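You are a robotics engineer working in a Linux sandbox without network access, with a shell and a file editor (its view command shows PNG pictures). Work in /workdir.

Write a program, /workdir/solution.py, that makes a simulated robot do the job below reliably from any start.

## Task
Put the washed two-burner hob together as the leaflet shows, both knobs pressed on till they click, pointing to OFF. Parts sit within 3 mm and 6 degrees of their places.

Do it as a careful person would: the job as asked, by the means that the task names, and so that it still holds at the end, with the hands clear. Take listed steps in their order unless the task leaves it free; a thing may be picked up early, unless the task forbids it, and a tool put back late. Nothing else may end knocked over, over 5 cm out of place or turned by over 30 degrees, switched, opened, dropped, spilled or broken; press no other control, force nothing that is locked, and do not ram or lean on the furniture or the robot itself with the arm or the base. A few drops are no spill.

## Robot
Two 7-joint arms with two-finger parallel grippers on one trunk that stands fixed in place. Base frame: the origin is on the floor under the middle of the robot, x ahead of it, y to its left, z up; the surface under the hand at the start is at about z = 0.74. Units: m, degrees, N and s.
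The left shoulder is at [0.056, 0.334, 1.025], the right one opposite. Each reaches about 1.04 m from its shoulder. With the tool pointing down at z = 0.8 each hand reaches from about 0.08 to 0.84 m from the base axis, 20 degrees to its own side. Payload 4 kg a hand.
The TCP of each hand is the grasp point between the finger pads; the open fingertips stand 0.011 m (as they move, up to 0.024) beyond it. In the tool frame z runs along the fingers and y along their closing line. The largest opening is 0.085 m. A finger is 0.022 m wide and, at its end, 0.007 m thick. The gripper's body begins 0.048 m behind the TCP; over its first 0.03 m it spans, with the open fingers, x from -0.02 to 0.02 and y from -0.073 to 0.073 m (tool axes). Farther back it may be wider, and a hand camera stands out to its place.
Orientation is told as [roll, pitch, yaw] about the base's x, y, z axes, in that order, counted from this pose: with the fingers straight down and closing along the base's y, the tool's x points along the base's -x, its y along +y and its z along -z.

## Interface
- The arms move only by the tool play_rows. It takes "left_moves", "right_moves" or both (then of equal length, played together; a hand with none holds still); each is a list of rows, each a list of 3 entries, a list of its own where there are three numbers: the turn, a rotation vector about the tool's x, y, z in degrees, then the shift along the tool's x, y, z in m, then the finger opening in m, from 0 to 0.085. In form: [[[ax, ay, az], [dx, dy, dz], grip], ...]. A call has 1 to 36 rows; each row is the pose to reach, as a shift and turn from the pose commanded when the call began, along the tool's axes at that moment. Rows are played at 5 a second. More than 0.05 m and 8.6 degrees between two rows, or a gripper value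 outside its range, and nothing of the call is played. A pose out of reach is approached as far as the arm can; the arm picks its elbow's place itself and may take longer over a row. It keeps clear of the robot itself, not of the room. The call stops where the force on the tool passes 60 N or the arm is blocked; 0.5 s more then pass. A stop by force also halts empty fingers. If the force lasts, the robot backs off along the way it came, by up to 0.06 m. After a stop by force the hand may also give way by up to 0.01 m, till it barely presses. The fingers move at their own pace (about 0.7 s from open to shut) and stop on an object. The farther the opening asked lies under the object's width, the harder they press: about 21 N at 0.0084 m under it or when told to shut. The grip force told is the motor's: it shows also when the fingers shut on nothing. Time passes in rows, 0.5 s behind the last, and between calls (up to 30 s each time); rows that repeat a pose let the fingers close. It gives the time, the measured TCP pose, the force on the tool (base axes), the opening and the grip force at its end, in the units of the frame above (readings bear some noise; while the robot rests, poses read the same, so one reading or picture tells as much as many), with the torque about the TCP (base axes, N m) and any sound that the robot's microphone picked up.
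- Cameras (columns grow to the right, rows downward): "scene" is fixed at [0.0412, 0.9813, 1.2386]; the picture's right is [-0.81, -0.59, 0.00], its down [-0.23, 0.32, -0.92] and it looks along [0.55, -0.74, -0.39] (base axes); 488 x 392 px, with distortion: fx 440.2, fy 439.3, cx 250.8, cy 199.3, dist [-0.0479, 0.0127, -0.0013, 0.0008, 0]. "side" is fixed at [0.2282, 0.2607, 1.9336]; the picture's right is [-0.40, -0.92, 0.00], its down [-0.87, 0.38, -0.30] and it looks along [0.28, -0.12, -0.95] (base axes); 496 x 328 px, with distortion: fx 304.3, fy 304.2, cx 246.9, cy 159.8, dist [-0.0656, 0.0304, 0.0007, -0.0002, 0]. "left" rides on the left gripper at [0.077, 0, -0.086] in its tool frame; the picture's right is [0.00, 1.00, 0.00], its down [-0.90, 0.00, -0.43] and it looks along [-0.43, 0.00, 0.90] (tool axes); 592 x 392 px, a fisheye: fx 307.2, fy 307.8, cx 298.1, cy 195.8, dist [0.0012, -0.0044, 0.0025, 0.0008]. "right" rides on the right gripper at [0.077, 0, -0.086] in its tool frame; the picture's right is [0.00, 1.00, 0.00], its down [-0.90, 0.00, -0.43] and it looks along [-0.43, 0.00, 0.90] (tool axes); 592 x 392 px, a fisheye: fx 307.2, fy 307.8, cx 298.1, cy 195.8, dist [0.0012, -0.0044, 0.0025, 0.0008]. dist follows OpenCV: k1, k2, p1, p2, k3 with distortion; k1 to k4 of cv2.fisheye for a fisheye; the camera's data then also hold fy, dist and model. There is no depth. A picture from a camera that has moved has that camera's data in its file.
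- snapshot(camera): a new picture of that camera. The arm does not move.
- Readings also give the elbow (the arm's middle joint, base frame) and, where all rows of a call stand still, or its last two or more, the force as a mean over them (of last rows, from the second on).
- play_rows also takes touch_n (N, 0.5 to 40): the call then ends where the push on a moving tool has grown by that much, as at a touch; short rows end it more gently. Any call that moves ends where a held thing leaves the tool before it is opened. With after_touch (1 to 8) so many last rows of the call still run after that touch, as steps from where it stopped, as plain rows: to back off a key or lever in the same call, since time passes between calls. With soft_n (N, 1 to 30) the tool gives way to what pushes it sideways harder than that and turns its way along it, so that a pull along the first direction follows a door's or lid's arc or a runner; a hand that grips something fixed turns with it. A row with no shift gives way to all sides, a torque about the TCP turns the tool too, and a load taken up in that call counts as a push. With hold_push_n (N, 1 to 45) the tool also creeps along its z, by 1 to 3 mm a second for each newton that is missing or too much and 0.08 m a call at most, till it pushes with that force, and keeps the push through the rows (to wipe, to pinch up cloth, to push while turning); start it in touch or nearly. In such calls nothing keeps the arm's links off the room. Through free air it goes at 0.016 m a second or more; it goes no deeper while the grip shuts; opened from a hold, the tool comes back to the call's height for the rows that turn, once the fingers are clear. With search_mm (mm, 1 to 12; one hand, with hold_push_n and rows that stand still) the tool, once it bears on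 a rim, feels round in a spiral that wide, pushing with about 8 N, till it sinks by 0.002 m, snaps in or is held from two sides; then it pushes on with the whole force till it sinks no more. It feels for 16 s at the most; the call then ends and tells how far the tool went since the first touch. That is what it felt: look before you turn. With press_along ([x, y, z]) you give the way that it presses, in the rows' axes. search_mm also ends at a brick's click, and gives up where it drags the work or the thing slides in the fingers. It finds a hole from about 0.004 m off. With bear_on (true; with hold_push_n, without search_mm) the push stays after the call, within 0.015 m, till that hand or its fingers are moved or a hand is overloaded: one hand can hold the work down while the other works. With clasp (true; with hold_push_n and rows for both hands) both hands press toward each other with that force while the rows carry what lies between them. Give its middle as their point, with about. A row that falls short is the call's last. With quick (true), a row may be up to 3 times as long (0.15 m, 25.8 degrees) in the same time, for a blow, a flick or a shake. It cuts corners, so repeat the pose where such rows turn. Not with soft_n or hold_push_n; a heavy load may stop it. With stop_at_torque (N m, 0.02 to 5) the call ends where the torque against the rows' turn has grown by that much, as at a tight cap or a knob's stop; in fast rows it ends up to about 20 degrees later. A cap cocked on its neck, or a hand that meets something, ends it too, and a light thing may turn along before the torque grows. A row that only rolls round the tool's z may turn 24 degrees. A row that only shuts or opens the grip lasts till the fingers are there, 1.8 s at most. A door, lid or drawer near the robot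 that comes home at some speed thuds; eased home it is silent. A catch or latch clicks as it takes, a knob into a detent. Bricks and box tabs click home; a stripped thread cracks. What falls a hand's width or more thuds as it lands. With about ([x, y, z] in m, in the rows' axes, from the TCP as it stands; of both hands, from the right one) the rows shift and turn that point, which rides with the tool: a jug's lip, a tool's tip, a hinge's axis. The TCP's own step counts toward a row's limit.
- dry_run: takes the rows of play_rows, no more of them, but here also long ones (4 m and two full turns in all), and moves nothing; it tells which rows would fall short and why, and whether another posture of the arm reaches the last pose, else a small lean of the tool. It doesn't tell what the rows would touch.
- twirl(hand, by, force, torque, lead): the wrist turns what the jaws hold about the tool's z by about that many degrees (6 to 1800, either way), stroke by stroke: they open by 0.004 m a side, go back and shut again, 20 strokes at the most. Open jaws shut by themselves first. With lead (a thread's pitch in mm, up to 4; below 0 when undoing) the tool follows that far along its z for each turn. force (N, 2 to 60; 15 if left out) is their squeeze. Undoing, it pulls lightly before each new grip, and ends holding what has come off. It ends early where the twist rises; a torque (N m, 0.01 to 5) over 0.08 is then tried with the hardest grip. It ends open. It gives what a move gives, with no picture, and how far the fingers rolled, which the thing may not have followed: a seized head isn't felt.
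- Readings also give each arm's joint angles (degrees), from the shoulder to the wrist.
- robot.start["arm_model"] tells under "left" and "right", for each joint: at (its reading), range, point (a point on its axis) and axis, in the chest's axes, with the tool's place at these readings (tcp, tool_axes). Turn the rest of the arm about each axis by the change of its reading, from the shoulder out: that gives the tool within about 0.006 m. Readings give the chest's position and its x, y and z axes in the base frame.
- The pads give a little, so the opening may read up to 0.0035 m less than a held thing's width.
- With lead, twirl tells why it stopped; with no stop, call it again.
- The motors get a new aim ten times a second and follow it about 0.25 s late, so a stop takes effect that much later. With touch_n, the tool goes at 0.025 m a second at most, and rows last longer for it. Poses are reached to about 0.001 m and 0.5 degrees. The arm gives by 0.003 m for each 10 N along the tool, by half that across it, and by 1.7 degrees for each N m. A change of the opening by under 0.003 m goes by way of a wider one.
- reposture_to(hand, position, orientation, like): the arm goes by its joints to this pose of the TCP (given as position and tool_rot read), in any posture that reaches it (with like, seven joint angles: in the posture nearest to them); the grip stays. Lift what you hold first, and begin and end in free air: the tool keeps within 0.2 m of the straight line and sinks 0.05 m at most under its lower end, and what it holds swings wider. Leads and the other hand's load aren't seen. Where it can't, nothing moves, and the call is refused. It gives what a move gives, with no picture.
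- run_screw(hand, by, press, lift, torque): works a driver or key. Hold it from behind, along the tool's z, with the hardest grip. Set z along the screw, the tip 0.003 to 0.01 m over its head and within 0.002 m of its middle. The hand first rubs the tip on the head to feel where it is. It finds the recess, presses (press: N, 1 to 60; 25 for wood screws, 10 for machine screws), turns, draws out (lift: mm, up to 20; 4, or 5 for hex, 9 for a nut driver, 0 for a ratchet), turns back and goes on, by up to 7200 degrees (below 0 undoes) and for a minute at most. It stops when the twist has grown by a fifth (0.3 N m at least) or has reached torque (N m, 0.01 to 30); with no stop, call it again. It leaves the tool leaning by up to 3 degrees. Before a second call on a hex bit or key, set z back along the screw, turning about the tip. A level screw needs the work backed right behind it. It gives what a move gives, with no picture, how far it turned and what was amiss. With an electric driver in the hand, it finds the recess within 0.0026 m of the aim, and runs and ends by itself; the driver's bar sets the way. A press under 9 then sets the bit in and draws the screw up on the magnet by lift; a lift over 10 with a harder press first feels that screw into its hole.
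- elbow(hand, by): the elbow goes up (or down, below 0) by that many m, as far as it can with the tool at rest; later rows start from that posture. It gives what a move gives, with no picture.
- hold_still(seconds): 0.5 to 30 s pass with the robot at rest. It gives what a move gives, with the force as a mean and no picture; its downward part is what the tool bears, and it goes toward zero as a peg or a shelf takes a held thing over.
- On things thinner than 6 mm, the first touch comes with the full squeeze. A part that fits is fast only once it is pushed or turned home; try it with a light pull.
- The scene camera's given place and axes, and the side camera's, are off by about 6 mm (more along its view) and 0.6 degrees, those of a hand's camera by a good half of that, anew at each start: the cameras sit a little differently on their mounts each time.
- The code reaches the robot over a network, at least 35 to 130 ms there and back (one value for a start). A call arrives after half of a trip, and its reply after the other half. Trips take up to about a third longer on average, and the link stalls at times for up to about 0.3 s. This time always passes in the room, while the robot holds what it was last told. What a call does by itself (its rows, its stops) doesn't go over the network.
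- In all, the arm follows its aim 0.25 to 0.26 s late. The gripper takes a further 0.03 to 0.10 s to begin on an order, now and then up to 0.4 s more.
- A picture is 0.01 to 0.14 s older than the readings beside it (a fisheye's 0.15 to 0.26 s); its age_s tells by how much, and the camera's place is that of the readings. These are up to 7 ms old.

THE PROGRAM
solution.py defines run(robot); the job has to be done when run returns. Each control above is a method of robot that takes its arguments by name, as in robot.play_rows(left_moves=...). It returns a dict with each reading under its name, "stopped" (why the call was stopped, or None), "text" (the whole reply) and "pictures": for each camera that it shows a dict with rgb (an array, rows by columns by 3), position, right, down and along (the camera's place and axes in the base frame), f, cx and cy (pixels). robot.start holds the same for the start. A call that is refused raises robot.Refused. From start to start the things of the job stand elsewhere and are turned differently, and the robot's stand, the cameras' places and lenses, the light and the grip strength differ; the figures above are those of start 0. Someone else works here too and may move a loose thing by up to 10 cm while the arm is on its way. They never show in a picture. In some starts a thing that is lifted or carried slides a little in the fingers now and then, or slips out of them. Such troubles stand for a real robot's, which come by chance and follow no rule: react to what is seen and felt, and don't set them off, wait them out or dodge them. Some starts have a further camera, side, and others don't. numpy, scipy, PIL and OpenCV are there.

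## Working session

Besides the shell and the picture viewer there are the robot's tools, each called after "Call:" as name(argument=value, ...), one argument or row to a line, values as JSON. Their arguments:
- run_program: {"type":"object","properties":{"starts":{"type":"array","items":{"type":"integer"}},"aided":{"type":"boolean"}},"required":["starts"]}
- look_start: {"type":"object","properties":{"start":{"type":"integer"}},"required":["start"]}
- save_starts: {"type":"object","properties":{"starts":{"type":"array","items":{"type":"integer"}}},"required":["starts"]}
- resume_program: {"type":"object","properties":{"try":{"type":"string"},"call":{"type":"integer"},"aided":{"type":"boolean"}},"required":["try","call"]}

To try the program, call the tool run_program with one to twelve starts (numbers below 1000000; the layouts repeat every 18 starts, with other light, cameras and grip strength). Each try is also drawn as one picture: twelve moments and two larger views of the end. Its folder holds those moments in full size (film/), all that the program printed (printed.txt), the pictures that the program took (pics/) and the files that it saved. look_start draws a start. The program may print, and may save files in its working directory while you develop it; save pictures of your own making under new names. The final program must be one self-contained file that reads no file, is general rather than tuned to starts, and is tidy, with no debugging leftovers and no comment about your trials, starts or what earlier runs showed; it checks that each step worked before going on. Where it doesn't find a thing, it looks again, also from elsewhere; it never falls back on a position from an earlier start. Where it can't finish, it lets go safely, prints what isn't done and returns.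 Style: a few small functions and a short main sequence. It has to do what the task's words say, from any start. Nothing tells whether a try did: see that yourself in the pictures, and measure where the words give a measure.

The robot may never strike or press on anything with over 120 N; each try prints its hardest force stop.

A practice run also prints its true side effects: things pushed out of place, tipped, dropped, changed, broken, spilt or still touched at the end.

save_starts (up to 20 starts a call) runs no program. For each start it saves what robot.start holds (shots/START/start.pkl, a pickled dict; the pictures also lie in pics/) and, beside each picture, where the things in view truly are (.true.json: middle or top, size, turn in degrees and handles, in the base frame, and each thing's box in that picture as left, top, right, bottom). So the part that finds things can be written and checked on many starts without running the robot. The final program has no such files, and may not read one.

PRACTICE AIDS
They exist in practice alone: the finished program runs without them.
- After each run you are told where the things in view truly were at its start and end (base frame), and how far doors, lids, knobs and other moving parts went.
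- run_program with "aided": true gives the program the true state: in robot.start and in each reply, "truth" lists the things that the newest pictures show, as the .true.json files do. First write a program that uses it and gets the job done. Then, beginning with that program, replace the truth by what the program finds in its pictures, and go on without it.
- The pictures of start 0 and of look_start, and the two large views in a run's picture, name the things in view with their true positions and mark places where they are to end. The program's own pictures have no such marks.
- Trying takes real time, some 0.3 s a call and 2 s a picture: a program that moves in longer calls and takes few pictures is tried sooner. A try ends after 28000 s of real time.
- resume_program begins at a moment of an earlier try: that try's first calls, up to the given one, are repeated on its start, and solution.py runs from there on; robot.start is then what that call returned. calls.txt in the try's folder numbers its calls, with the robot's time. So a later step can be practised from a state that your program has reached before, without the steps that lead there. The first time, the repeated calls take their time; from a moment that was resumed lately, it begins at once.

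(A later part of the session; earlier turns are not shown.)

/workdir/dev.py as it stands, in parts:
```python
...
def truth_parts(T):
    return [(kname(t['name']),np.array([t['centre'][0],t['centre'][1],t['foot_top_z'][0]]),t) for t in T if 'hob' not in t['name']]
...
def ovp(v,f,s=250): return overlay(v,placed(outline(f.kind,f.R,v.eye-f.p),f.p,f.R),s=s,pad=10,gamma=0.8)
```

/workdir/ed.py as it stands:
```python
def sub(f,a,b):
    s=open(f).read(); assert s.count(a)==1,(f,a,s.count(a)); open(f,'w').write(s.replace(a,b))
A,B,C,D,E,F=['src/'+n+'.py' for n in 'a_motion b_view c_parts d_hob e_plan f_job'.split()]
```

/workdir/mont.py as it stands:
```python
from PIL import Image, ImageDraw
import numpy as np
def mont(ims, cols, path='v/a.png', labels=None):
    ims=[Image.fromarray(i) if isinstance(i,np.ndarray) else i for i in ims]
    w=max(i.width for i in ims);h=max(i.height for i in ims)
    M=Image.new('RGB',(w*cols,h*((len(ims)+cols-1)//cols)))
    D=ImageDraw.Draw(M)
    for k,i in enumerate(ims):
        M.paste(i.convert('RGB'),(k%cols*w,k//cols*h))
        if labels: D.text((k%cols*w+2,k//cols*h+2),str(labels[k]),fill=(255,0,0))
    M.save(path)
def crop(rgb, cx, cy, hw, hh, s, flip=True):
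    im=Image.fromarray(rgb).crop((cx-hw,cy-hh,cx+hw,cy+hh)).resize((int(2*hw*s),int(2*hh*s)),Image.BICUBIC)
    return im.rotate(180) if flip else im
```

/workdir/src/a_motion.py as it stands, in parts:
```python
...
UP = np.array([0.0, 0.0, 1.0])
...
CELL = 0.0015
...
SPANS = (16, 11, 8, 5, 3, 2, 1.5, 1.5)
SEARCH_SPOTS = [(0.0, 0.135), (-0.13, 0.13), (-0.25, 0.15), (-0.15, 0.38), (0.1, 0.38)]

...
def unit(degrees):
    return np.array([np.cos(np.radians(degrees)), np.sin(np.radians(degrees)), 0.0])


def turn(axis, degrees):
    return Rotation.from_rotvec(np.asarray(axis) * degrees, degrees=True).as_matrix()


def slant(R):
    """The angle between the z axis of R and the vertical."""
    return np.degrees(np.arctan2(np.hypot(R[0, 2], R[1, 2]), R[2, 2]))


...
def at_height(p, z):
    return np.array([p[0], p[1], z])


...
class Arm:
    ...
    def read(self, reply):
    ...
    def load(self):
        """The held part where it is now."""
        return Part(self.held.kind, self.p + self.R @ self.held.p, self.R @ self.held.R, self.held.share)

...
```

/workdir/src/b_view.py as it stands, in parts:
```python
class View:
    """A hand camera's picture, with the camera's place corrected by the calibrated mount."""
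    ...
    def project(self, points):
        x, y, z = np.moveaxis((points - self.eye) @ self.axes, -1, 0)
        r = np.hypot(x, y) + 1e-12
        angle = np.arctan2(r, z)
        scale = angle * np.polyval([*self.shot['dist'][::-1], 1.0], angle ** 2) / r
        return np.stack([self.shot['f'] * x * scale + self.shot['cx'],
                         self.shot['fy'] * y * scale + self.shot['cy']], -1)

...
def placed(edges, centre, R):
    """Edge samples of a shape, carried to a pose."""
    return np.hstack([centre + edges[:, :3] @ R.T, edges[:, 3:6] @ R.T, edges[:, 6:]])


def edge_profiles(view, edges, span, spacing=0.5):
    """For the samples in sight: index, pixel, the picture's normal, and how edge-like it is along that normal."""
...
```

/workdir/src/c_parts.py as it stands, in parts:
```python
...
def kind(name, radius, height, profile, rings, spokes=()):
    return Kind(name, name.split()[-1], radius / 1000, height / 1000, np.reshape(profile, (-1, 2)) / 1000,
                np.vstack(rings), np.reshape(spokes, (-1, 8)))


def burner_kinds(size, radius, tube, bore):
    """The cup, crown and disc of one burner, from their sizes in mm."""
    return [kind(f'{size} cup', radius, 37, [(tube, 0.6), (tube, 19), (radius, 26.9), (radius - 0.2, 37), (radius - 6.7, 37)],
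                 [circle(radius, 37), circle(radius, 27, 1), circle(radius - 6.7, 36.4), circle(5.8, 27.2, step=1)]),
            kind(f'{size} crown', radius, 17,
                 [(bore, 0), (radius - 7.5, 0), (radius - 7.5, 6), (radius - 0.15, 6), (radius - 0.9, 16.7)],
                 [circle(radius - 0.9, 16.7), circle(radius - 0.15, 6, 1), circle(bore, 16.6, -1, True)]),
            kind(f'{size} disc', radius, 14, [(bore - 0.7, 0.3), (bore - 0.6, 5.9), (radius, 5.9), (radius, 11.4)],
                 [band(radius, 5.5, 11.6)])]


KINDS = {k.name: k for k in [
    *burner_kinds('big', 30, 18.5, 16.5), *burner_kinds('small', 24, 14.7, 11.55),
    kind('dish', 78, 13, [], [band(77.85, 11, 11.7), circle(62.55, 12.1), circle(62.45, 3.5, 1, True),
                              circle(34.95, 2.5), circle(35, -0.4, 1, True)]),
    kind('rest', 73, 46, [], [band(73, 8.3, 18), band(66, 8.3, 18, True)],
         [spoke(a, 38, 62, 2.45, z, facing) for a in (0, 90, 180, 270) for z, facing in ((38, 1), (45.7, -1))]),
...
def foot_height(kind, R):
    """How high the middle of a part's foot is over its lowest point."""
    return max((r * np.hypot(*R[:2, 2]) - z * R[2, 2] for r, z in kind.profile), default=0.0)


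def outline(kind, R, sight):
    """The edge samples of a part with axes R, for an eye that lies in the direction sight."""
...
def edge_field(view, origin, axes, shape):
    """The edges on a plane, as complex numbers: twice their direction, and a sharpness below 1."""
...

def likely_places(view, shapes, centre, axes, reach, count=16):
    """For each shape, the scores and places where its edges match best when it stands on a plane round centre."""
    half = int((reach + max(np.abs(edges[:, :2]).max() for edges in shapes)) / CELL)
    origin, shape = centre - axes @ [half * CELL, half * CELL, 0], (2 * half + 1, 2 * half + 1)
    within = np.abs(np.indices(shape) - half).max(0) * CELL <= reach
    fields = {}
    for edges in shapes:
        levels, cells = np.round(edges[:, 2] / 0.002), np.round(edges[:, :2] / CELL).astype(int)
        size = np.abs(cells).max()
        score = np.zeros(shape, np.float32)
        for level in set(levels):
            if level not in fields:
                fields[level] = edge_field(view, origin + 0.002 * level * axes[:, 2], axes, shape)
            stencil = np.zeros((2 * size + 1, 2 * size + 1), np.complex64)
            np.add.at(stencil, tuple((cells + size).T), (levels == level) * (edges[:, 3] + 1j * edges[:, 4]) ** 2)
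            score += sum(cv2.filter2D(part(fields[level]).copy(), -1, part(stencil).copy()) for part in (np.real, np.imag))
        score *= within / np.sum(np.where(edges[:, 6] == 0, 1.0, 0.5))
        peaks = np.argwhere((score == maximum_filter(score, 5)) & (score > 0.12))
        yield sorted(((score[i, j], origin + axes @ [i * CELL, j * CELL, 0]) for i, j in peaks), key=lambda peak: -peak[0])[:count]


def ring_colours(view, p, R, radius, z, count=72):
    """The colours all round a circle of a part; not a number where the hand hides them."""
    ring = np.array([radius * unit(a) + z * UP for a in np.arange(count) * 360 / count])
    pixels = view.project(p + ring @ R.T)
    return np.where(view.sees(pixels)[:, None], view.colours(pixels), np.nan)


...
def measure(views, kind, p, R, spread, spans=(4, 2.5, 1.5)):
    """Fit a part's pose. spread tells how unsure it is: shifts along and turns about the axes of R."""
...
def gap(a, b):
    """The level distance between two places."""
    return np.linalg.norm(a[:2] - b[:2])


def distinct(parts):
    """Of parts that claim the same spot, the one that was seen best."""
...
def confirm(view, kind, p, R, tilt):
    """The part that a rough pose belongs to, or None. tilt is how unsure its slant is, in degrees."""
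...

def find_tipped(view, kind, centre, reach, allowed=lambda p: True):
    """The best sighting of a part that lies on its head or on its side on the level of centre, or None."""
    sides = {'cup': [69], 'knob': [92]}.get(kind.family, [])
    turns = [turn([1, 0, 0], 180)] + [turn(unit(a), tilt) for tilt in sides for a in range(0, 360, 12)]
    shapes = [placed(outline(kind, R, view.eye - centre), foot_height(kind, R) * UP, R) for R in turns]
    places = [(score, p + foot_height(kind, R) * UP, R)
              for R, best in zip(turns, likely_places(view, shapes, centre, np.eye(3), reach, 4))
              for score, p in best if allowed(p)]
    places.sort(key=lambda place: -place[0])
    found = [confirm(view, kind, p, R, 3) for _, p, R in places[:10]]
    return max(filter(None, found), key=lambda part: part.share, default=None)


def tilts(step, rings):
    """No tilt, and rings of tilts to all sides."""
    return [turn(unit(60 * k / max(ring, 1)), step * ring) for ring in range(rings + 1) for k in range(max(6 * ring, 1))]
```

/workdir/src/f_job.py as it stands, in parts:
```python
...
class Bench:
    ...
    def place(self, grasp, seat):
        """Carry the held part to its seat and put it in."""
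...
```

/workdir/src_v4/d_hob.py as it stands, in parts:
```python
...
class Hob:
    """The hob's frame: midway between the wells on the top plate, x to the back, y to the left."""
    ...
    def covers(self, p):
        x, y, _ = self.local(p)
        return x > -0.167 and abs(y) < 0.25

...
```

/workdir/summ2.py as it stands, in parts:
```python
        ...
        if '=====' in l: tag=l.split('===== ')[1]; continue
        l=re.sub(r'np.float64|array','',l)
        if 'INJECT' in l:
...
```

```bash
cd /workdir; python summ2.py 026
```

```text
##### 026_start19 [911s #55 {'inj': 1, 'drop': 1, 'search': 25, 'astray': 25} Stopped: no big cup was found

     left big cup [142s #18] fell: [('big burner cup', [-0.598, 1.12, 0.024], -0.013, 67), ('big burner cup', [-0.606, 1.113, 0.024], -0.021, 67)]
##### 026_start20 [826s #91 {'check': 1, 'drop': 1, 'search': 34, 'astray': 34} Stopped: the right small cup could not be seated

     right small cup [498s #46] TROUBLE the fingers did not get hold of the small cup [0.618 0.208 0.858]
     right small cup [549s #53] TROUBLE the fingers did not get hold of the small cup [0.618 0.203 0.859]
     right small cup [576s #56] TROUBLE the fingers did not get hold of the small cup [0.618 0.208 0.857]
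     right small cup [616s #61] TROUBLE the fingers did not get hold of the small cup [0.618 0.208 0.858]
     right small cup [655s #66] TROUBLE the fingers did not get hold of the small cup [0.616 0.208 0.859]
     right small cup [731s #77] TROUBLE the fingers did not get hold of the small cup [0.618 0.202 0.859]
     right small cup [820s #90] TROUBLE the fingers did not get hold of the small cup [0.617 0.203 0.859]
##### 026_start21 [549s #43 {'drop': 1, 'search': 9, 'astray': 9} Stopped: the left big cup could not be seated

     left big cup [193s #21] TROUBLE the left arm did not get to [0.494 0.221 0.803]: stopped in row 3 (left hand): the force on the tool changed by as much a
     left big cup [239s #24] TROUBLE the left arm did not get to [0.494 0.22  0.803]: stopped in row 4 (left hand): the force on the tool changed by as much a
     left big cup [321s #29] TROUBLE the left arm did not get to [0.494 0.221 0.803]: stopped in row 3 (left hand): the force on the tool changed by as much a
     left big cup [369s #32] TROUBLE the left arm did not get to [0.494 0.221 0.804]: stopped in row 3 (left hand): the force on the tool changed by as much a
     left big cup [418s #35] TROUBLE the left arm did not get to [0.494 0.221 0.803]: stopped in row 3 (left hand): the force on the tool changed by as much a
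     left big cup [469s #38] TROUBLE the left arm did not get to [0.494 0.221 0.803]: stopped in row 3 (left hand): the force on the tool changed by as much a
     left big cup [518s #41] TROUBLE the left arm did not get to [0.494 0.221 0.803]: stopped in row 3 (left hand): the force on the tool changed by as much a
##### 026_start22 [942s #105 {'inj': 5, 'drop': 5, 'check': 22, 'astray': 2, 'moved': 1, 'search': 4} 
##### 026_start23 [980s #116 {'check': 24, 'inj': 4, 'drop': 6, 'search': 4, 'astray': 3} 
     left knob [791s #90] fell: [('control knob', [0.49, 0.172, 0.823], 0.803, 28)]
##### 026_start24 [899s #53 {'push': 1, 'check': 1, 'inj': 1, 'drop': 1, 'search': 8, 'astray': 8} Stopped: the right small cup could not be seated

     right small cup [191s #23] fell: [('small burner cup', [0.374, -0.109, 0.76], 0.722, 71)]
     right small cup [263s #27] TROUBLE the left arm did not get to [0.475 0.251 0.912]: out of reach [0.475 0.249 0.912]
     right small cup [361s #31] TROUBLE the left arm did not get to [0.475 0.251 0.911]: out of reach [0.475 0.249 0.911]
     right small cup [460s #35] TROUBLE the left arm did not get to [0.475 0.25  0.911]: out of reach [0.475 0.249 0.911]
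     right small cup [557s #39] TROUBLE the left arm did not get to [0.475 0.25  0.912]: out of reach [0.475 0.249 0.912]
     right small cup [655s #43] TROUBLE the left arm did not get to [0.475 0.251 0.911]: out of reach [0.474 0.249 0.91 ]
     right small cup [752s #47] TROUBLE the left arm did not get to [0.475 0.251 0.912]: out of reach [0.475 0.25  0.913]
     right small cup [850s #51] TROUBLE the left arm did not get to [0.475 0.25  0.91 ]: out of reach [0.475 0.248 0.911]
```

```bash
cd /workdir && c(){ sed -E 's/np.float64|array//g' $1 | cut -c1-230; }; echo 19; c runs/026_start19/notes.txt | sed -n 4,12p; echo 20; c runs/026_start20/notes.txt | grep -v "astray \[\]" | sed -n 16,52p; echo 21; c runs/026_start21/notes.txt | sed -n 4,22p; echo 24;  c runs/026_start24/notes.txt | sed -n 18,42p
```

```text
19
[94s #16] ===== left big cup
[128s #17] look left [0.436 0.262 0.739] [('small crown', 0.97, 91, 0), ('big disc', 0.96, 116, 0), ('big cup', 0.87, 1, 0)]
[135s #18] near [ 0.273 -0.43   0.265] 0.91
[138s #18] down False [-0.316 -0.191 -0.706] lean 7.995 twist 251.136 cost 0.724
[140s #18] grip 59.9 36.1
[142s #18] INJECT [0.542 0.196 0.9  ] [('big burner cup', [-0.598, 1.12, 0.024], -0.013, 67), ('big burner cup', [-0.606, 1.113, 0.024], -0.021, 67)]
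[146s #18] STOP stopped: the held thing left the tool; the commanded pose is now the measured one
[146s #18] resync left [-0.409 -0.669 -0.592] [-0.1 -0.   8.7]
[146s #18] TROUBLE the left arm did not get to [0.691 0.106 0.901]: stopped: the held thing left the tool; the commanded pose is now the measured one [0.542 0.196 0.9  ]
20
[188s #23] near [ 0.394 -0.313 -0.54 ] 0.901
[191s #23] down False [-0.989 -0.543 -0.015] lean 0.008 twist 58.151 cost 0.555
[192s #23] grip 47.6 41.9
[197s #23] HEARD thud
[197s #23] STOP stopped in row 9 (right hand): the held thing left the tool; the commanded pose is now the measured one
[197s #23] resync right [ 0.8 -2.1  1.1] [ 0.05   0.31  -0.005]
[197s #23] TROUBLE the right arm did not get to [ 0.64  -0.062  0.906]: stopped in row 9 (right hand): the held thing left the tool; the commanded pose is now the measured one [ 0.537 -0.105  0.907]
[206s #24] search [ 0.537 -0.105  0.805] 20 [] [([0.414, -0.085], [0.735, 0.803], 43.0, 143)]
[228s #25] search [ 0.537 -0.105  0.805] 200 [] [([0.414, -0.085], [0.735, 0.803], 43.0, 143)]
[253s #26] search [ 0.642 -0.063  0.805] 20 [] [([0.414, -0.085], [0.735, 0.803], 43.0, 143)]
[278s #27] search [ 0.642 -0.063  0.805] 200 [] [([0.414, -0.085], [0.735, 0.803], 43.0, 143)]
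[300s #28] tipped? [ 0.539 -0.129  0.819] 69.12 0.656 [([0.414, -0.085], [0.735, 0.803], 43.0, 143)]
[300s #28] tipped: [ 0.54  -0.128  0.818] 65.276 0.341 False
[305s #29] search [ 0.642 -0.063  0.805] 20 [] [([0.414, -0.085], [0.735, 0.803], 43.0, 143)]
[327s #30] search [ 0.512 -0.058  0.805] 20 [] [([0.414, -0.085], [0.735, 0.803], 43.0, 143)]
[351s #31] tipped? [ 0.591 -0.132  0.822] 71.32 0.622 [([0.414, -0.085], [0.735, 0.803], 43.0, 143)]
[351s #31] tipped: [ 0.594 -0.133  0.822] 78.189 0.257 False
[357s #32] search [ 0.392 -0.078  0.739] 20 [] [([0.414, -0.085], [0.735, 0.803], 43.0, 143)]
[382s #33] search [ 0.742 -0.308  0.739] 20 [] [([0.414, -0.085], [0.735, 0.803], 43.0, 143)]
[412s #34] search [0.642 0.207 0.805] 20 [] [([0.414, -0.085], [0.735, 0.803], 43.0, 143)]
[412s #34] astray [(([0.61347578, 0.20669906, 0.83727041]), 2, (0.6091954022988506))] [([0.414, -0.085], [0.735, 0.803], 43.0, 143)]
[421s #35] look left [0.613 0.207 0.837] []
[425s #36] search [0.613 0.207 0.805] 20 [] [([0.414, -0.085], [0.735, 0.803], 43.0, 143)]
[425s #36] astray [(([0.60939225, 0.2063309 , 0.83505448]), 1, (0.5942857142857143))] [([0.414, -0.085], [0.735, 0.803], 43.0, 143)]
[434s #37] look left [0.609 0.206 0.835] []
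[439s #38] search [0.609 0.206 0.805] 20 [] [([0.414, -0.085], [0.735, 0.803], 43.0, 143)]
[439s #38] astray [(([0.60803941, 0.20669824, 0.83511782]), 1, (0.5977011494252874))] [([0.414, -0.085], [0.735, 0.803], 43.0, 143)]
[448s #39] look left [0.608 0.207 0.835] []
[452s #40] search [0.608 0.207 0.805] 20 [] [([0.414, -0.085], [0.735, 0.803], 43.0, 143)]
[452s #40] astray [(([0.60838348, 0.20614169, 0.83490807]), 2, (0.6285714285714286))] [([0.414, -0.085], [0.735, 0.803], 43.0, 143)]
[460s #41] look left [0.608 0.206 0.835] []
[465s #42] search [0.608 0.206 0.805] 20 [] [([0.414, -0.085], [0.735, 0.803], 43.0, 143)]
[465s #42] astray [(([0.60891194, 0.20646862, 0.83455664]), 1, (0.603448275862069))] [([0.414, -0.085], [0.735, 0.803], 43.0, 143)]
[474s #43] look left [0.609 0.206 0.835] []
[478s #44] search [0.609 0.206 0.805] 20 [] [([0.414, -0.085], [0.735, 0.803], 43.0, 143)]
[478s #44] astray [(([0.60932904, 0.20570916, 0.82929443]), 10, (0.6857142857142857))] [([0.414, -0.085], [0.735, 0.803], 43.0, 143)]
[485s #45] look left [0.609 0.206 0.829] [('small cup', 0.6, 12, 1)]
21
[94s #16] ===== left big cup
[128s #17] look left [0.465 0.268 0.74 ] [('knob', 0.97, 103, 0), ('big cup', 0.88, 1, 0)]
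[136s #18] near [-0.273 -0.573 -0.233] 0.798
[139s #18] down False [ 0.117  0.289 -0.072] lean 0.009 twist 219.28 cost 0.163
[141s #18] grip 59.9 29.8
[143s #18] STOP stopped in row 7 (left hand): the held thing left the tool; the commanded pose is now the measured one
[143s #18] resync left [-0.223  0.695  0.   ] [-0.201 -0.241  0.198]
[143s #18] TROUBLE the left arm did not get to [0.465 0.268 0.901]: stopped in row 7 (left hand): the held thing left the tool; the commanded pose is now the measured one [0.465 0.269 0.881]
[156s #19] search [0.465 0.269 0.739] 20 [] [([0.487, 0.23], [0.722, 0.807], -157.0, 67)]
[156s #19] astray [] [([0.487, 0.23], [0.722, 0.807], -157.0, 67)]
[176s #20] tipped? [0.479 0.245 0.758] 66.332 0.818 [([0.487, 0.23], [0.722, 0.807], -157.0, 67)]
[176s #20] tipped: [0.48  0.244 0.757] 66.377 0.818 True
[187s #21] look left [0.48  0.244 0.757] [('big cup', 0.82, 0, 66), ('knob', 0.92, 77, 0), ('knob', 0.91, 149, 0)]
[193s #21] TROUBLE the left arm did not get to [0.494 0.221 0.803]: stopped in row 3 (left hand): the force on the tool changed by as much as was asked; the commanded pose now lies on the row's line, as far along as the tool got [
[202s #22] search [0.48  0.244 0.739] 20 [] [([0.487, 0.23], [0.722, 0.807], -157.0, 67)]
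[202s #22] astray [] [([0.487, 0.23], [0.722, 0.807], -157.0, 67)]
[222s #23] tipped? [0.48  0.244 0.756] 66.295 0.692 [([0.487, 0.23], [0.722, 0.807], -157.0, 67)]
[222s #23] tipped: [0.48  0.244 0.756] 66.447 0.813 True
[233s #24] look left [0.48  0.244 0.756] [('big cup', 0.81, 0, 66), ('knob', 0.92, 78, 0), ('knob', 0.91, 149, 0)]
24
[176s #22] look right [ 0.361 -0.118  0.74 ] [('big crown', 0.99, 82, 0), ('small cup', 0.92, 0, 0)]
[185s #23] near [ 0.32  -0.065 -0.161] 0.849
[188s #23] down False [-0.129 -0.194  1.032] lean 0.006 twist 65.848 cost 0.566
[190s #23] grip 47.8 29.8
[191s #23] INJECT [ 0.407 -0.106  0.903] [('small burner cup', [0.374, -0.109, 0.76], 0.722, 71)]
[195s #23] STOP stopped: the held thing left the tool; the commanded pose is now the measured one
[195s #23] resync right [ 0.3 -1.1 -1.8] [ 0.   0.1 12. ]
[195s #23] TROUBLE the right arm did not get to [ 0.591 -0.062  0.906]: stopped: the held thing left the tool; the commanded pose is now the measured one [ 0.407 -0.106  0.903]
[203s #24] search [ 0.407 -0.107  0.739] 20 [] [([0.374, -0.109], [0.722, 0.798], 119.0, 71)]
[203s #24] astray [] [([0.374, -0.109], [0.722, 0.798], 119.0, 71)]
[220s #25] tipped? [ 0.364 -0.122  0.754] 69.114 0.854 [([0.374, -0.109], [0.722, 0.798], 119.0, 71)]
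[220s #25] tipped: [ 0.363 -0.122  0.754] 70.528 0.744 True
[239s #26] look left [ 0.363 -0.122  0.754] [('small cup', 0.79, 1, 70), ('big crown', 0.7, 87, 0)]
[247s #27] near [-0.113  0.086 -0.294] 0.757
[250s #27] down False [-0.293  0.53   0.373] lean 40.0 twist 285.908 cost 31.321
[252s #27] grip 47.6 29.7
[263s #27] resync left [-0.4 -1.7  0.5] [14.9 -0.1 -0.2]
[263s #27] TROUBLE the left arm did not get to [0.475 0.251 0.912]: out of reach [0.475 0.249 0.912]
[298s #28] search [ 0.365 -0.123  0.739] 20 [] [([0.376, -0.109], [0.721, 0.798], 124.0, 71)]
[298s #28] astray [] [([0.376, -0.109], [0.721, 0.798], 124.0, 71)]
[316s #29] tipped? [ 0.365 -0.124  0.754] 75.202 0.692 [([0.376, -0.109], [0.721, 0.798], 124.0, 71)]
[316s #29] tipped: [ 0.366 -0.123  0.755] 70.845 0.694 True
[337s #30] look left [ 0.366 -0.123  0.755] [('small cup', 0.78, 1, 71), ('big crown', 0.73, 87, 0)]
[345s #31] near [ 0.041  0.426 -0.784] 0.791
[349s #31] down False [ 0.004 -0.235 -0.735] lean 40.0 twist 286.387 cost 42.722
```

```bash
cd /workdir && python - <<'EOF'
import pickle,numpy as np
E=pickle.load(open('runs/026_start24/err.pkl','rb'))
for e in E:
    if 225<e[1]<290: print(e[0],round(e[1]),np.round(e[4],3),np.round(e[7]).astype(int))
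exec(open('dev.py').read())
ims=[]
L=pickle.load(open('runs/026_start20/log.pkl','rb'))
for i in (24,25,32):
    s=L[i-1]; v=View(s,s['mount']); c=v.project(np.array([0.414,-0.085,0.769])).round().astype(int); h=70
    ims.append(cv2.resize(s['rgb'][max(c[1]-h,0):c[1]+h,max(c[0]-h,0):c[0]+h],(350,350),interpolation=cv2.INTER_CUBIC))
mont(ims,3)
EOF
```

```text
right 227 [ 0.352 -0.127  0.999] [-13  12 -56 108  12  60  58]
left 236 [ 0.373 -0.05   0.959] [-84 -86 -59  72 -58 107 -47]
left 237 [ 0.378 -0.104  0.951] [-88 -88 -56  58 -64 113 -70]
left 238 [ 0.377 -0.104  0.897] [-85 -90 -65  61 -61 105 -73]
left 243 [ 0.378 -0.104  0.897] [-85 -90 -65  61 -61 105 -73]
left 245 [ 0.377 -0.104  0.821] [-84 -96 -68  64 -65 101 -78]
left 246 [ 0.376 -0.103  0.801] [-84 -98 -69  64 -66 100 -78]
left 249 [ 0.377 -0.105  0.779] [-84 -99 -70  64 -67  99 -80]
left 250 [ 0.376 -0.104  0.775] [ -84 -100  -70   64  -67   99  -80]
left 252 [ 0.376 -0.104  0.776] [ -84 -100  -70   64  -67   99  -80]
left 254 [ 0.375 -0.104  0.896] [-85 -90 -65  61 -60 105 -74]
left 255 [ 0.376 -0.104  0.912] [-85 -88 -65  60 -59 106 -74]
left 259 [0.466 0.218 0.912] [-118  -46  -99  103  -47   71  109]
left 260 [0.475 0.251 0.913] [-127  -44 -104  101  -45   72  126]
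left 263 [0.475 0.249 0.912] [-175  -59 -125  102  -72  118  169]
left 268 [ 0.397 -0.034  0.911] [-82 -76 -74  90 -62  86 -26]
left 269 [ 0.378 -0.105  0.91 ] [-85 -87 -68  60 -57 104 -75]
left 270 [ 0.378 -0.105  0.905] [-85 -87 -68  60 -57 104 -75]
left 271 [ 0.379 -0.104  0.82 ] [-83 -94 -72  64 -61  98 -78]
left 274 [ 0.379 -0.105  0.776] [-84 -98 -73  63 -65  97 -81]
left 275 [ 0.379 -0.105  0.776] [-84 -98 -73  63 -65  97 -81]
left 276 [ 0.379 -0.105  0.788] [-84 -97 -73  63 -64  97 -80]
left 278 [ 0.378 -0.103  0.885] [-84 -89 -70  62 -58 102 -76]
left 279 [ 0.378 -0.103  0.885] [-84 -89 -70  62 -58 102 -76]
left 281 [ 0.377 -0.106  0.999] [-87 -77 -69  52 -50 109 -75]
```

View /workdir/v/a.png

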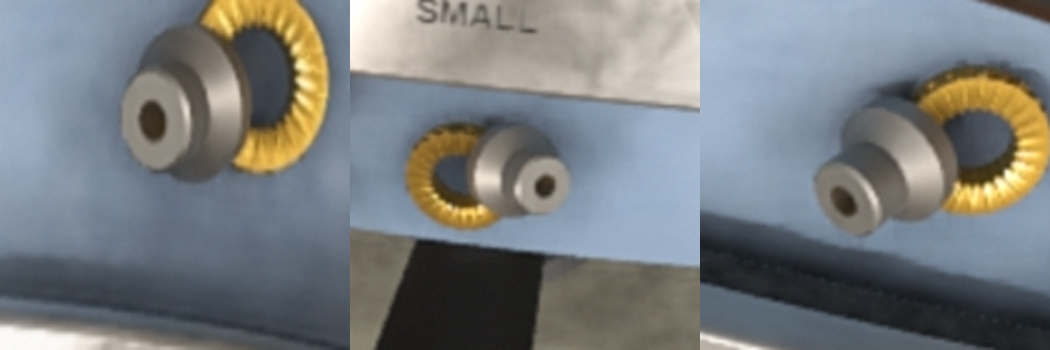

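```bash
cd /workdir && cp src/c_parts.py /tmp/c_old.py && cat > e1.py <<'EOF'
exec(open('ed.py').read())
s=open(C).read()
i=s.index("    half = int((reach + max("); j=s.index("def ring_colours")
s=s[:i]+'''    margin, size = int(max(np.abs(edges[:, :2]).max() for edges in shapes) / CELL) + 1, 2 * int(reach / CELL) + 1
    origin, fields = centre - axes @ [1, 1, 0] * (size // 2) * CELL, {}
    for edges in shapes:
        levels, cells = np.round(edges[:, 2] / 0.002), np.round(edges[:, :2] / CELL).astype(int) + margin
        for level in set(levels) - set(fields):
            corner = origin + axes @ [-margin * CELL, -margin * CELL, 0.002 * level]
            field = edge_field(view, corner, axes, (size + 2 * margin,) * 2)
            fields[level] = field.real.astype(np.float32), field.imag.astype(np.float32)
        score = np.zeros((size, size), np.float32)
        for level, (i, j), (x, y) in zip(levels, cells, edges[:, 3:5]):
            for field, weight in zip(fields[level], (x * x - y * y, 2 * x * y)):
                cv2.scaleAdd(field[i:i + size, j:j + size], weight, score, score)
        score /= np.sum(np.where(edges[:, 6] == 0, 1.0, 0.5))
        peaks = np.argwhere((score == maximum_filter(score, 5)) & (score > 0.12))
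        peaks = peaks[np.argsort(-score[tuple(peaks.T)])[:count]]
        yield [(score[i, j], origin + axes @ [i * CELL, j * CELL, 0]) for i, j in peaks]


'''+s[j:]
open(C,'w').write(s)
EOF
python e1.py && cat > t29.py <<'EOF'
exec(open('dev.py').read())
import time
new=likely_places
s=open('/tmp/c_old.py').read(); exec(s[s.index('def likely_places'):s.index('def ring_colours')]); old=likely_places
L=pickle.load(open('runs/026_start20/log.pkl','rb')); s=L[23]; v=View(s,s['mount'])
for shapes,reach in (([k.rings for k in KINDS.values()],0.3),([KINDS['dish'].rings],0.1),([KINDS['dish'].rings],0.015),([placed(outline(KINDS['small cup'],R,UP),np.zeros(3),R) for R in [turn(unit(a),69) for a in range(0,360,12)]],0.15)):
    out=[]
    for f in (old,new):
        t=time.time(); r=list(f(v,shapes,np.array([0.5,-0.1,0.74]),np.eye(3),reach)); out.append(r); print(round(time.time()-t,3),end=' ')
    print(max((abs(a[0]-b[0]) for A,B in zip(*out) for a,b in zip(A[:3],B[:3])),default=0),max((np.abs(a[1]-b[1]).max() for A,B in zip(*out) for a,b in zip(A[:3],B[:3])),default=0))
EOF
python t29.py
```

```text
1.426 0.819 4.172325e-07 1.1102230246251565e-16
0.081 0.059 1.0430813e-07 1.3877787807814457e-17
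0.031 0.017 0 0
5.34 0.485 0.00024810433 1.1102230246251565e-16
```

```bash
cd /workdir && cat > e1.py <<'EOF'
exec(open('ed.py').read())
s=open(C).read()
i=s.index("def find_tipped"); j=s.index("def tilts")
s=s[:i]+'''def find_tipped(view, kind, centre, reach, slants, allowed=lambda p: True):
    """The sightings of a part that lies at one of the slants on the level of centre, the best first."""
    counts = np.ceil(28 * np.sin(np.radians(slants)) + 0.1).astype(int)
    turns = [turn(unit(360 * k / count), tilt) for tilt, count in zip(slants, counts) for k in range(count)]
    shapes = [placed(outline(kind, R, view.eye - centre), foot_height(kind, R) * UP, R) for R in turns]
    places = [(score, p + foot_height(kind, R) * UP, R)
              for R, best in zip(turns, likely_places(view, shapes, centre, np.eye(3), reach, 4))
              for score, p in best if allowed(p)]
    tried = []
    for _, p, R in sorted(places, key=lambda place: -place[0])[:300]:
        if len(tried) < 20 and sum(gap(p, other) < 0.03 for other, _ in tried) < 4:
            tried.append((p, R))
    return distinct(filter(None, (confirm(view, kind, p, R, 3) for p, R in tried)))


'''+s[j:]
open(C,'w').write(s)
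sub(C,'''kind(f'{size} cup', radius, 37, [(tube, 0.6), (tube, 19), (radius, 26.9), (radius - 0.2, 37), (radius - 6.7, 37)],''','''kind(f'{size} cup', radius, 37,
                 [(5.8, 0.3), (tube, 0.6), (tube, 19), (radius, 26.9), (radius - 0.2, 37), (radius - 6.7, 37)],''')
sub(A,"SEARCH_SPOTS =","SLANTS = (54, 69, 90, 105, 120, 135, 150, 165, 180)\nSEARCH_SPOTS =")
EOF
python e1.py && cat > t30.py <<'EOF'
exec(open('dev.py').read())
import time
ims=[];labs=[]
for d,n,idx,p,z in [('023_start19','small cup',(30,31),[0.488,-0.208,0.76],.74),('023_start20','big cup',(19,20),[0.398,0.308,0.764],.74),('023_start21','small cup',(24,25),[0.577,-0.011,0.826],.806),('023_start22','big disc',(86,87),[0.396,0.324,0.747],.74),('023_start23','big disc',(79,80),[0.482,0.45,0.747],.74),('023_start25','small cup',(30,31),[0.436, -0.197, 0.76],.74),('026_start20','small cup',(24,25,32),[0.414,-0.085,0.769],.74),('024_start3','knob',(28,29),[0.586,-0.036,0.822],.806),('024_start3','big crown',(21,22),[0.561,0.315,0.814],.806)]:
    L=pickle.load(open(f'runs/{d}/log.pkl','rb'))
    for i in idx:
        s=L[i-1]; v=View(s,s['mount']); t0=time.time()
        F=find_tipped(v,KINDS[n],at_height(np.array(p)+[0.04,-0.03,0],z),0.15,SLANTS)
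        print(d,n,i,round(time.time()-t0,1),[(round(float(f.share),2),round(slant(f.R)),round(gap(f.p+f.R[:,2]*f.kind.height/2,np.array(p))*1000)) for f in F])
        for f in F[:2]:
            if gap(f.p,np.array(p))>0.03 and f.share>0.68 or '026' in d: ims.append(ovp(v,f,200)); labs.append(f'{d[-2:]}:{i} {f.share:.2f}')
mont(ims,6,labels=labs)
EOF
python t30.py
```

```text
023_start19 small cup 30 2.6 []
023_start19 small cup 31 2.7 []
023_start20 big cup 19 3.7 [(0.86, 66, 1), (0.62, 52, 165)]
023_start20 big cup 20 3.5 [(0.79, 68, 3)]
023_start21 small cup 24 3.4 [(0.69, 91, 47), (0.6, 91, 72)]
023_start21 small cup 25 3.3 [(0.74, 71, 1)]
023_start22 big disc 86 2.1 [(0.88, 171, 1)]
023_start22 big disc 87 2.2 [(0.85, 179, 2)]
023_start23 big disc 79 2.1 [(0.75, 179, 2)]
023_start23 big disc 80 2.0 [(0.93, 169, 2)]
023_start25 small cup 30 3.2 []
023_start25 small cup 31 3.2 [(0.63, 68, 115)]
026_start20 small cup 24 3.2 [(0.78, 143, 1)]
026_start20 small cup 25 3.1 [(0.78, 145, 1), (0.61, 54, 45)]
026_start20 small cup 32 3.3 [(0.88, 140, 1), (0.61, 104, 116)]
024_start3 knob 28 2.1 [(0.85, 103, 91), (0.83, 89, 0), (0.74, 44, 165), (0.71, 102, 52), (0.67, 134, 112)]
024_start3 knob 29 1.4 [(1.0, 179, 103), (0.94, 87, 1), (0.76, 137, 147), (0.7, 68, 58), (0.62, 179, 113)]
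024_start3 big crown 21 2.2 [(0.73, 179, 1)]
024_start3 big crown 22 1.9 [(0.9, 179, 2)]
```

View /workdir/v/a.png

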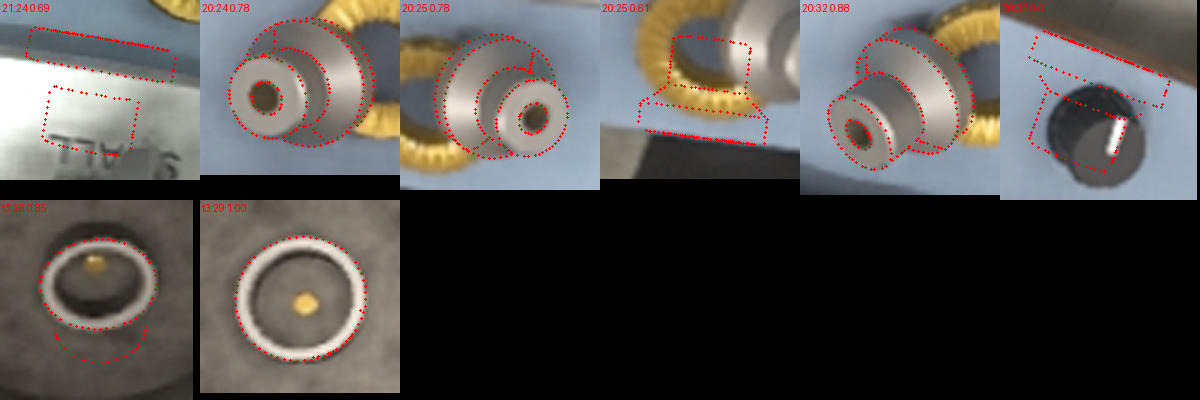

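```bash
cd /workdir && cat > t31.py <<'EOF'
exec(open('dev.py').read())
import time
def sharp(v,f):
    E=placed(outline(f.kind,f.R,v.eye-f.p),f.p,f.R)
    index,pix,acr,off,st=edge_profiles(v,E,1.0)
    g=cv2.GaussianBlur(v.rgb,(0,0),0.7); s=(cv2.Sobel(g,-1,1,0)+1j*cv2.Sobel(g,-1,0,1))/8
    en=np.sum(np.abs(s)**2,2); fld=np.sum(s**2,2)/(en+8)
    val=map_coordinates(fld.real,pix.T[::-1],order=1)+1j*map_coordinates(fld.imag,pix.T[::-1],order=1)
    return np.mean((val*np.conj((acr[:,0]+1j*acr[:,1])**2)).real)
for d,n,idx,p,z in [('023_start19','small cup',(30,31),[0.488,-0.208,0.76],.74),('023_start20','big cup',(19,20),[0.398,0.308,0.764],.74),('023_start21','small cup',(24,25),[0.577,-0.011,0.826],.806),('023_start25','small cup',(30,31),[0.436, -0.197, 0.76],.74),('026_start20','small cup',(24,25,32),[0.414,-0.085,0.769],.74)]:
    L=pickle.load(open(f'runs/{d}/log.pkl','rb'))
    for i in idx:
        s=L[i-1]; v=View(s,s['mount']); kind=KINDS[n]; centre=at_height(np.array(p)+[0.04,-0.03,0],z); slants=SLANTS
        counts = np.ceil(28 * np.sin(np.radians(slants)) + 0.1).astype(int)
        turns = [turn(unit(360 * k / count), tilt) for tilt, count in zip(slants, counts) for k in range(count)]
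        shapes = [placed(outline(kind, R, v.eye - centre), foot_height(kind, R) * UP, R) for R in turns]
        places = sorted([(score, q + foot_height(kind, R) * UP, R,len(e)) for R, e, best in zip(turns, shapes, likely_places(v, shapes, centre, np.eye(3), 0.15, 4)) for score, q in best],key=lambda x:-x[0])
        out=[]
        for k,(sc,q,R,m) in enumerate(places[:40]):
            f=measure([v], kind, q, R, [0.003, 0.003, 0.004, 3, 3, 5], (7, 4, 2.5, 1.5))
            out.append((k,round(float(sc),2),round(float(f.share),2),round(float(sharp(v,f)),2),round(slant(f.R)),round(np.linalg.norm(f.p+f.R[:,2]*kind.height/2-p)*1000)))
        print(d[-2:],i,'true',[o for o in out if o[-1]<5][:2],'false',sorted([o for o in out if o[-1]>=5],key=lambda o:-o[3])[:2],max(o[2] for o in out if o[-1]>=5))
EOF
python t31.py
```

```text
19 30 true [] false [(10, 0.35, 0.51, 0.78, 52, 135), (19, 0.32, 0.46, 0.78, 51, 135)] 0.59
19 31 true [] false [(1, 0.33, 0.55, 0.72, 49, 131), (2, 0.33, 0.56, 0.72, 52, 133)] 0.59
20 19 true [(0, 0.48, 0.86, 0.84, 66, 1), (1, 0.43, 0.47, 0.75, 55, 2)] false [(11, 0.32, 0.35, 0.67, 58, 97), (20, 0.3, 0.43, 0.67, 57, 98)] 0.62
20 20 true [(0, 0.4, 0.79, 0.73, 68, 3)] false [(10, 0.32, 0.48, 0.7, 52, 94), (15, 0.29, 0.5, 0.68, 54, 95)] 0.7
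21 24 true [(4, 0.34, 0.66, 0.65, 71, 2)] false [(29, 0.24, 0.61, 0.64, 152, 97), (25, 0.25, 0.66, 0.54, 91, 61)] 0.69
21 25 true [(26, 0.25, 0.74, 0.61, 71, 2)] false [(32, 0.25, 0.67, 0.54, 70, 7), (1, 0.36, 0.53, 0.51, 146, 54)] 0.67
25 30 true [] false [(7, 0.38, 0.44, 0.8, 51, 124), (28, 0.34, 0.47, 0.8, 47, 122)] 0.58
25 31 true [] false [(7, 0.37, 0.5, 0.74, 49, 123), (4, 0.38, 0.52, 0.72, 53, 125)] 0.63
20 24 true [(0, 0.33, 0.78, 0.72, 143, 2), (1, 0.33, 0.73, 0.7, 143, 0)] false [(20, 0.28, 0.5, 0.72, 145, 175), (34, 0.26, 0.52, 0.68, 149, 177)] 0.58
20 25 true [(0, 0.39, 0.78, 0.68, 145, 1), (7, 0.35, 0.75, 0.69, 146, 1)] false [(18, 0.29, 0.42, 0.52, 56, 36), (14, 0.3, 0.5, 0.5, 73, 43)] 0.61
20 32 true [(11, 0.35, 0.76, 0.72, 145, 2), (12, 0.35, 0.76, 0.75, 145, 0)] false [(17, 0.32, 0.47, 0.8, 52, 175), (27, 0.29, 0.4, 0.79, 50, 173)] 0.61
```

```bash
cd /workdir && cat > t32.py <<'EOF'
exec(open('dev.py').read())
import time
def ft(view, kind, centre, reach, slants, allowed, N, per, total):
    counts = np.ceil(N * np.sin(np.radians(slants)) + 0.1).astype(int)
    turns = [turn(unit(360 * k / count), tilt) for tilt, count in zip(slants, counts) for k in range(count)]
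    shapes = [placed(outline(kind, R, view.eye - centre), foot_height(kind, R) * UP, R) for R in turns]
    places = [(score, p + foot_height(kind, R) * UP, R)
              for R, best in zip(turns, likely_places(view, shapes, centre, np.eye(3), reach, 12))
              for score, p in best if allowed(p)]
    tried = []
    for _, p, R in sorted(places, key=lambda place: -place[0]):
        if len(tried) < total and sum(gap(p, other) < 0.012 for other, _ in tried) < per:
            tried.append((p, R))
    return distinct(filter(None, (confirm(view, kind, p, R, 3) for p, R in tried)))
cases=[('023_start19','small cup',(30,31),[0.488,-0.208,0.76],.74),('023_start20','big cup',(19,20),[0.398,0.308,0.764],.74),('023_start21','small cup',(24,25),[0.577,-0.011,0.826],.806),('023_start25','small cup',(30,31),[0.436, -0.197, 0.76],.74),('026_start20','small cup',(24,25,32),[0.414,-0.085,0.769],.74),('026_start21','big cup',(19,20,22),[0.487,0.23,0.764],.74),('026_start24','small cup',(24,25,28),[0.374,-0.109,0.76],.74)]
for N,per,total,slants in ((28,3,40,SLANTS),(44,3,40,SLANTS),(44,2,20,(69,))):
  res=[];t0=time.time()
  for d,n,idx,p,z in cases:
    L=pickle.load(open(f'runs/{d}/log.pkl','rb'))
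    for i in idx:
        s=L[i-1]; v=View(s,s['mount']); p=np.array(p)
        hobc=[t['centre'] for q in L for t in q['truth'] or [] if 'two-burner' in t['name']]
        hob=Hob([hobc[0][0]+0.02,hobc[0][1],0.806],0) if hobc else None
        known=[q for _,q,t in truth_parts(s['truth']) if t['tilt']<5]
        F=ft(v,KINDS[n],at_height(p+[0.04,-0.03,0],z),0.15,slants,lambda q:all(gap(q,k)>0.025 for k in known) and (hob is None or hob.covers(q)==(z>0.8)),N,per,total)
        ok=[np.linalg.norm(f.p+f.R[:,2]*f.kind.height/2-p)<0.005 for f in F]
        res.append(''.join('T' if o else 'f' for o in ok) or '-')
  print(N,per,total,len(slants),res,round((time.time()-t0)/len(res),1))
EOF
python t32.py
```

```text
28 3 40 9 ['-', 'T', 'Tff', 'Tf', 'ffff', 'Tf', 'T', 'T', 'T', 'Tf', 'T', 'Tfff', 'T', 'Tf', 'f', 'T', 'fff'] 5.4
44 3 40 9 ['T', 'T', 'Tff', 'Tf', 'fff', 'T', 'T', 'T', 'T', 'Tf', 'Tf', 'Tff', 'T', 'Tff', 'T', 'Tf', 'Tfff'] 5.7
44 2 20 1 ['Tf', 'T', 'T', 'T', 'T', 'T', 'T', 'T', '-', '-', '-', 'T', 'T', 'T', 'T', 'T', 'T'] 1.8
```

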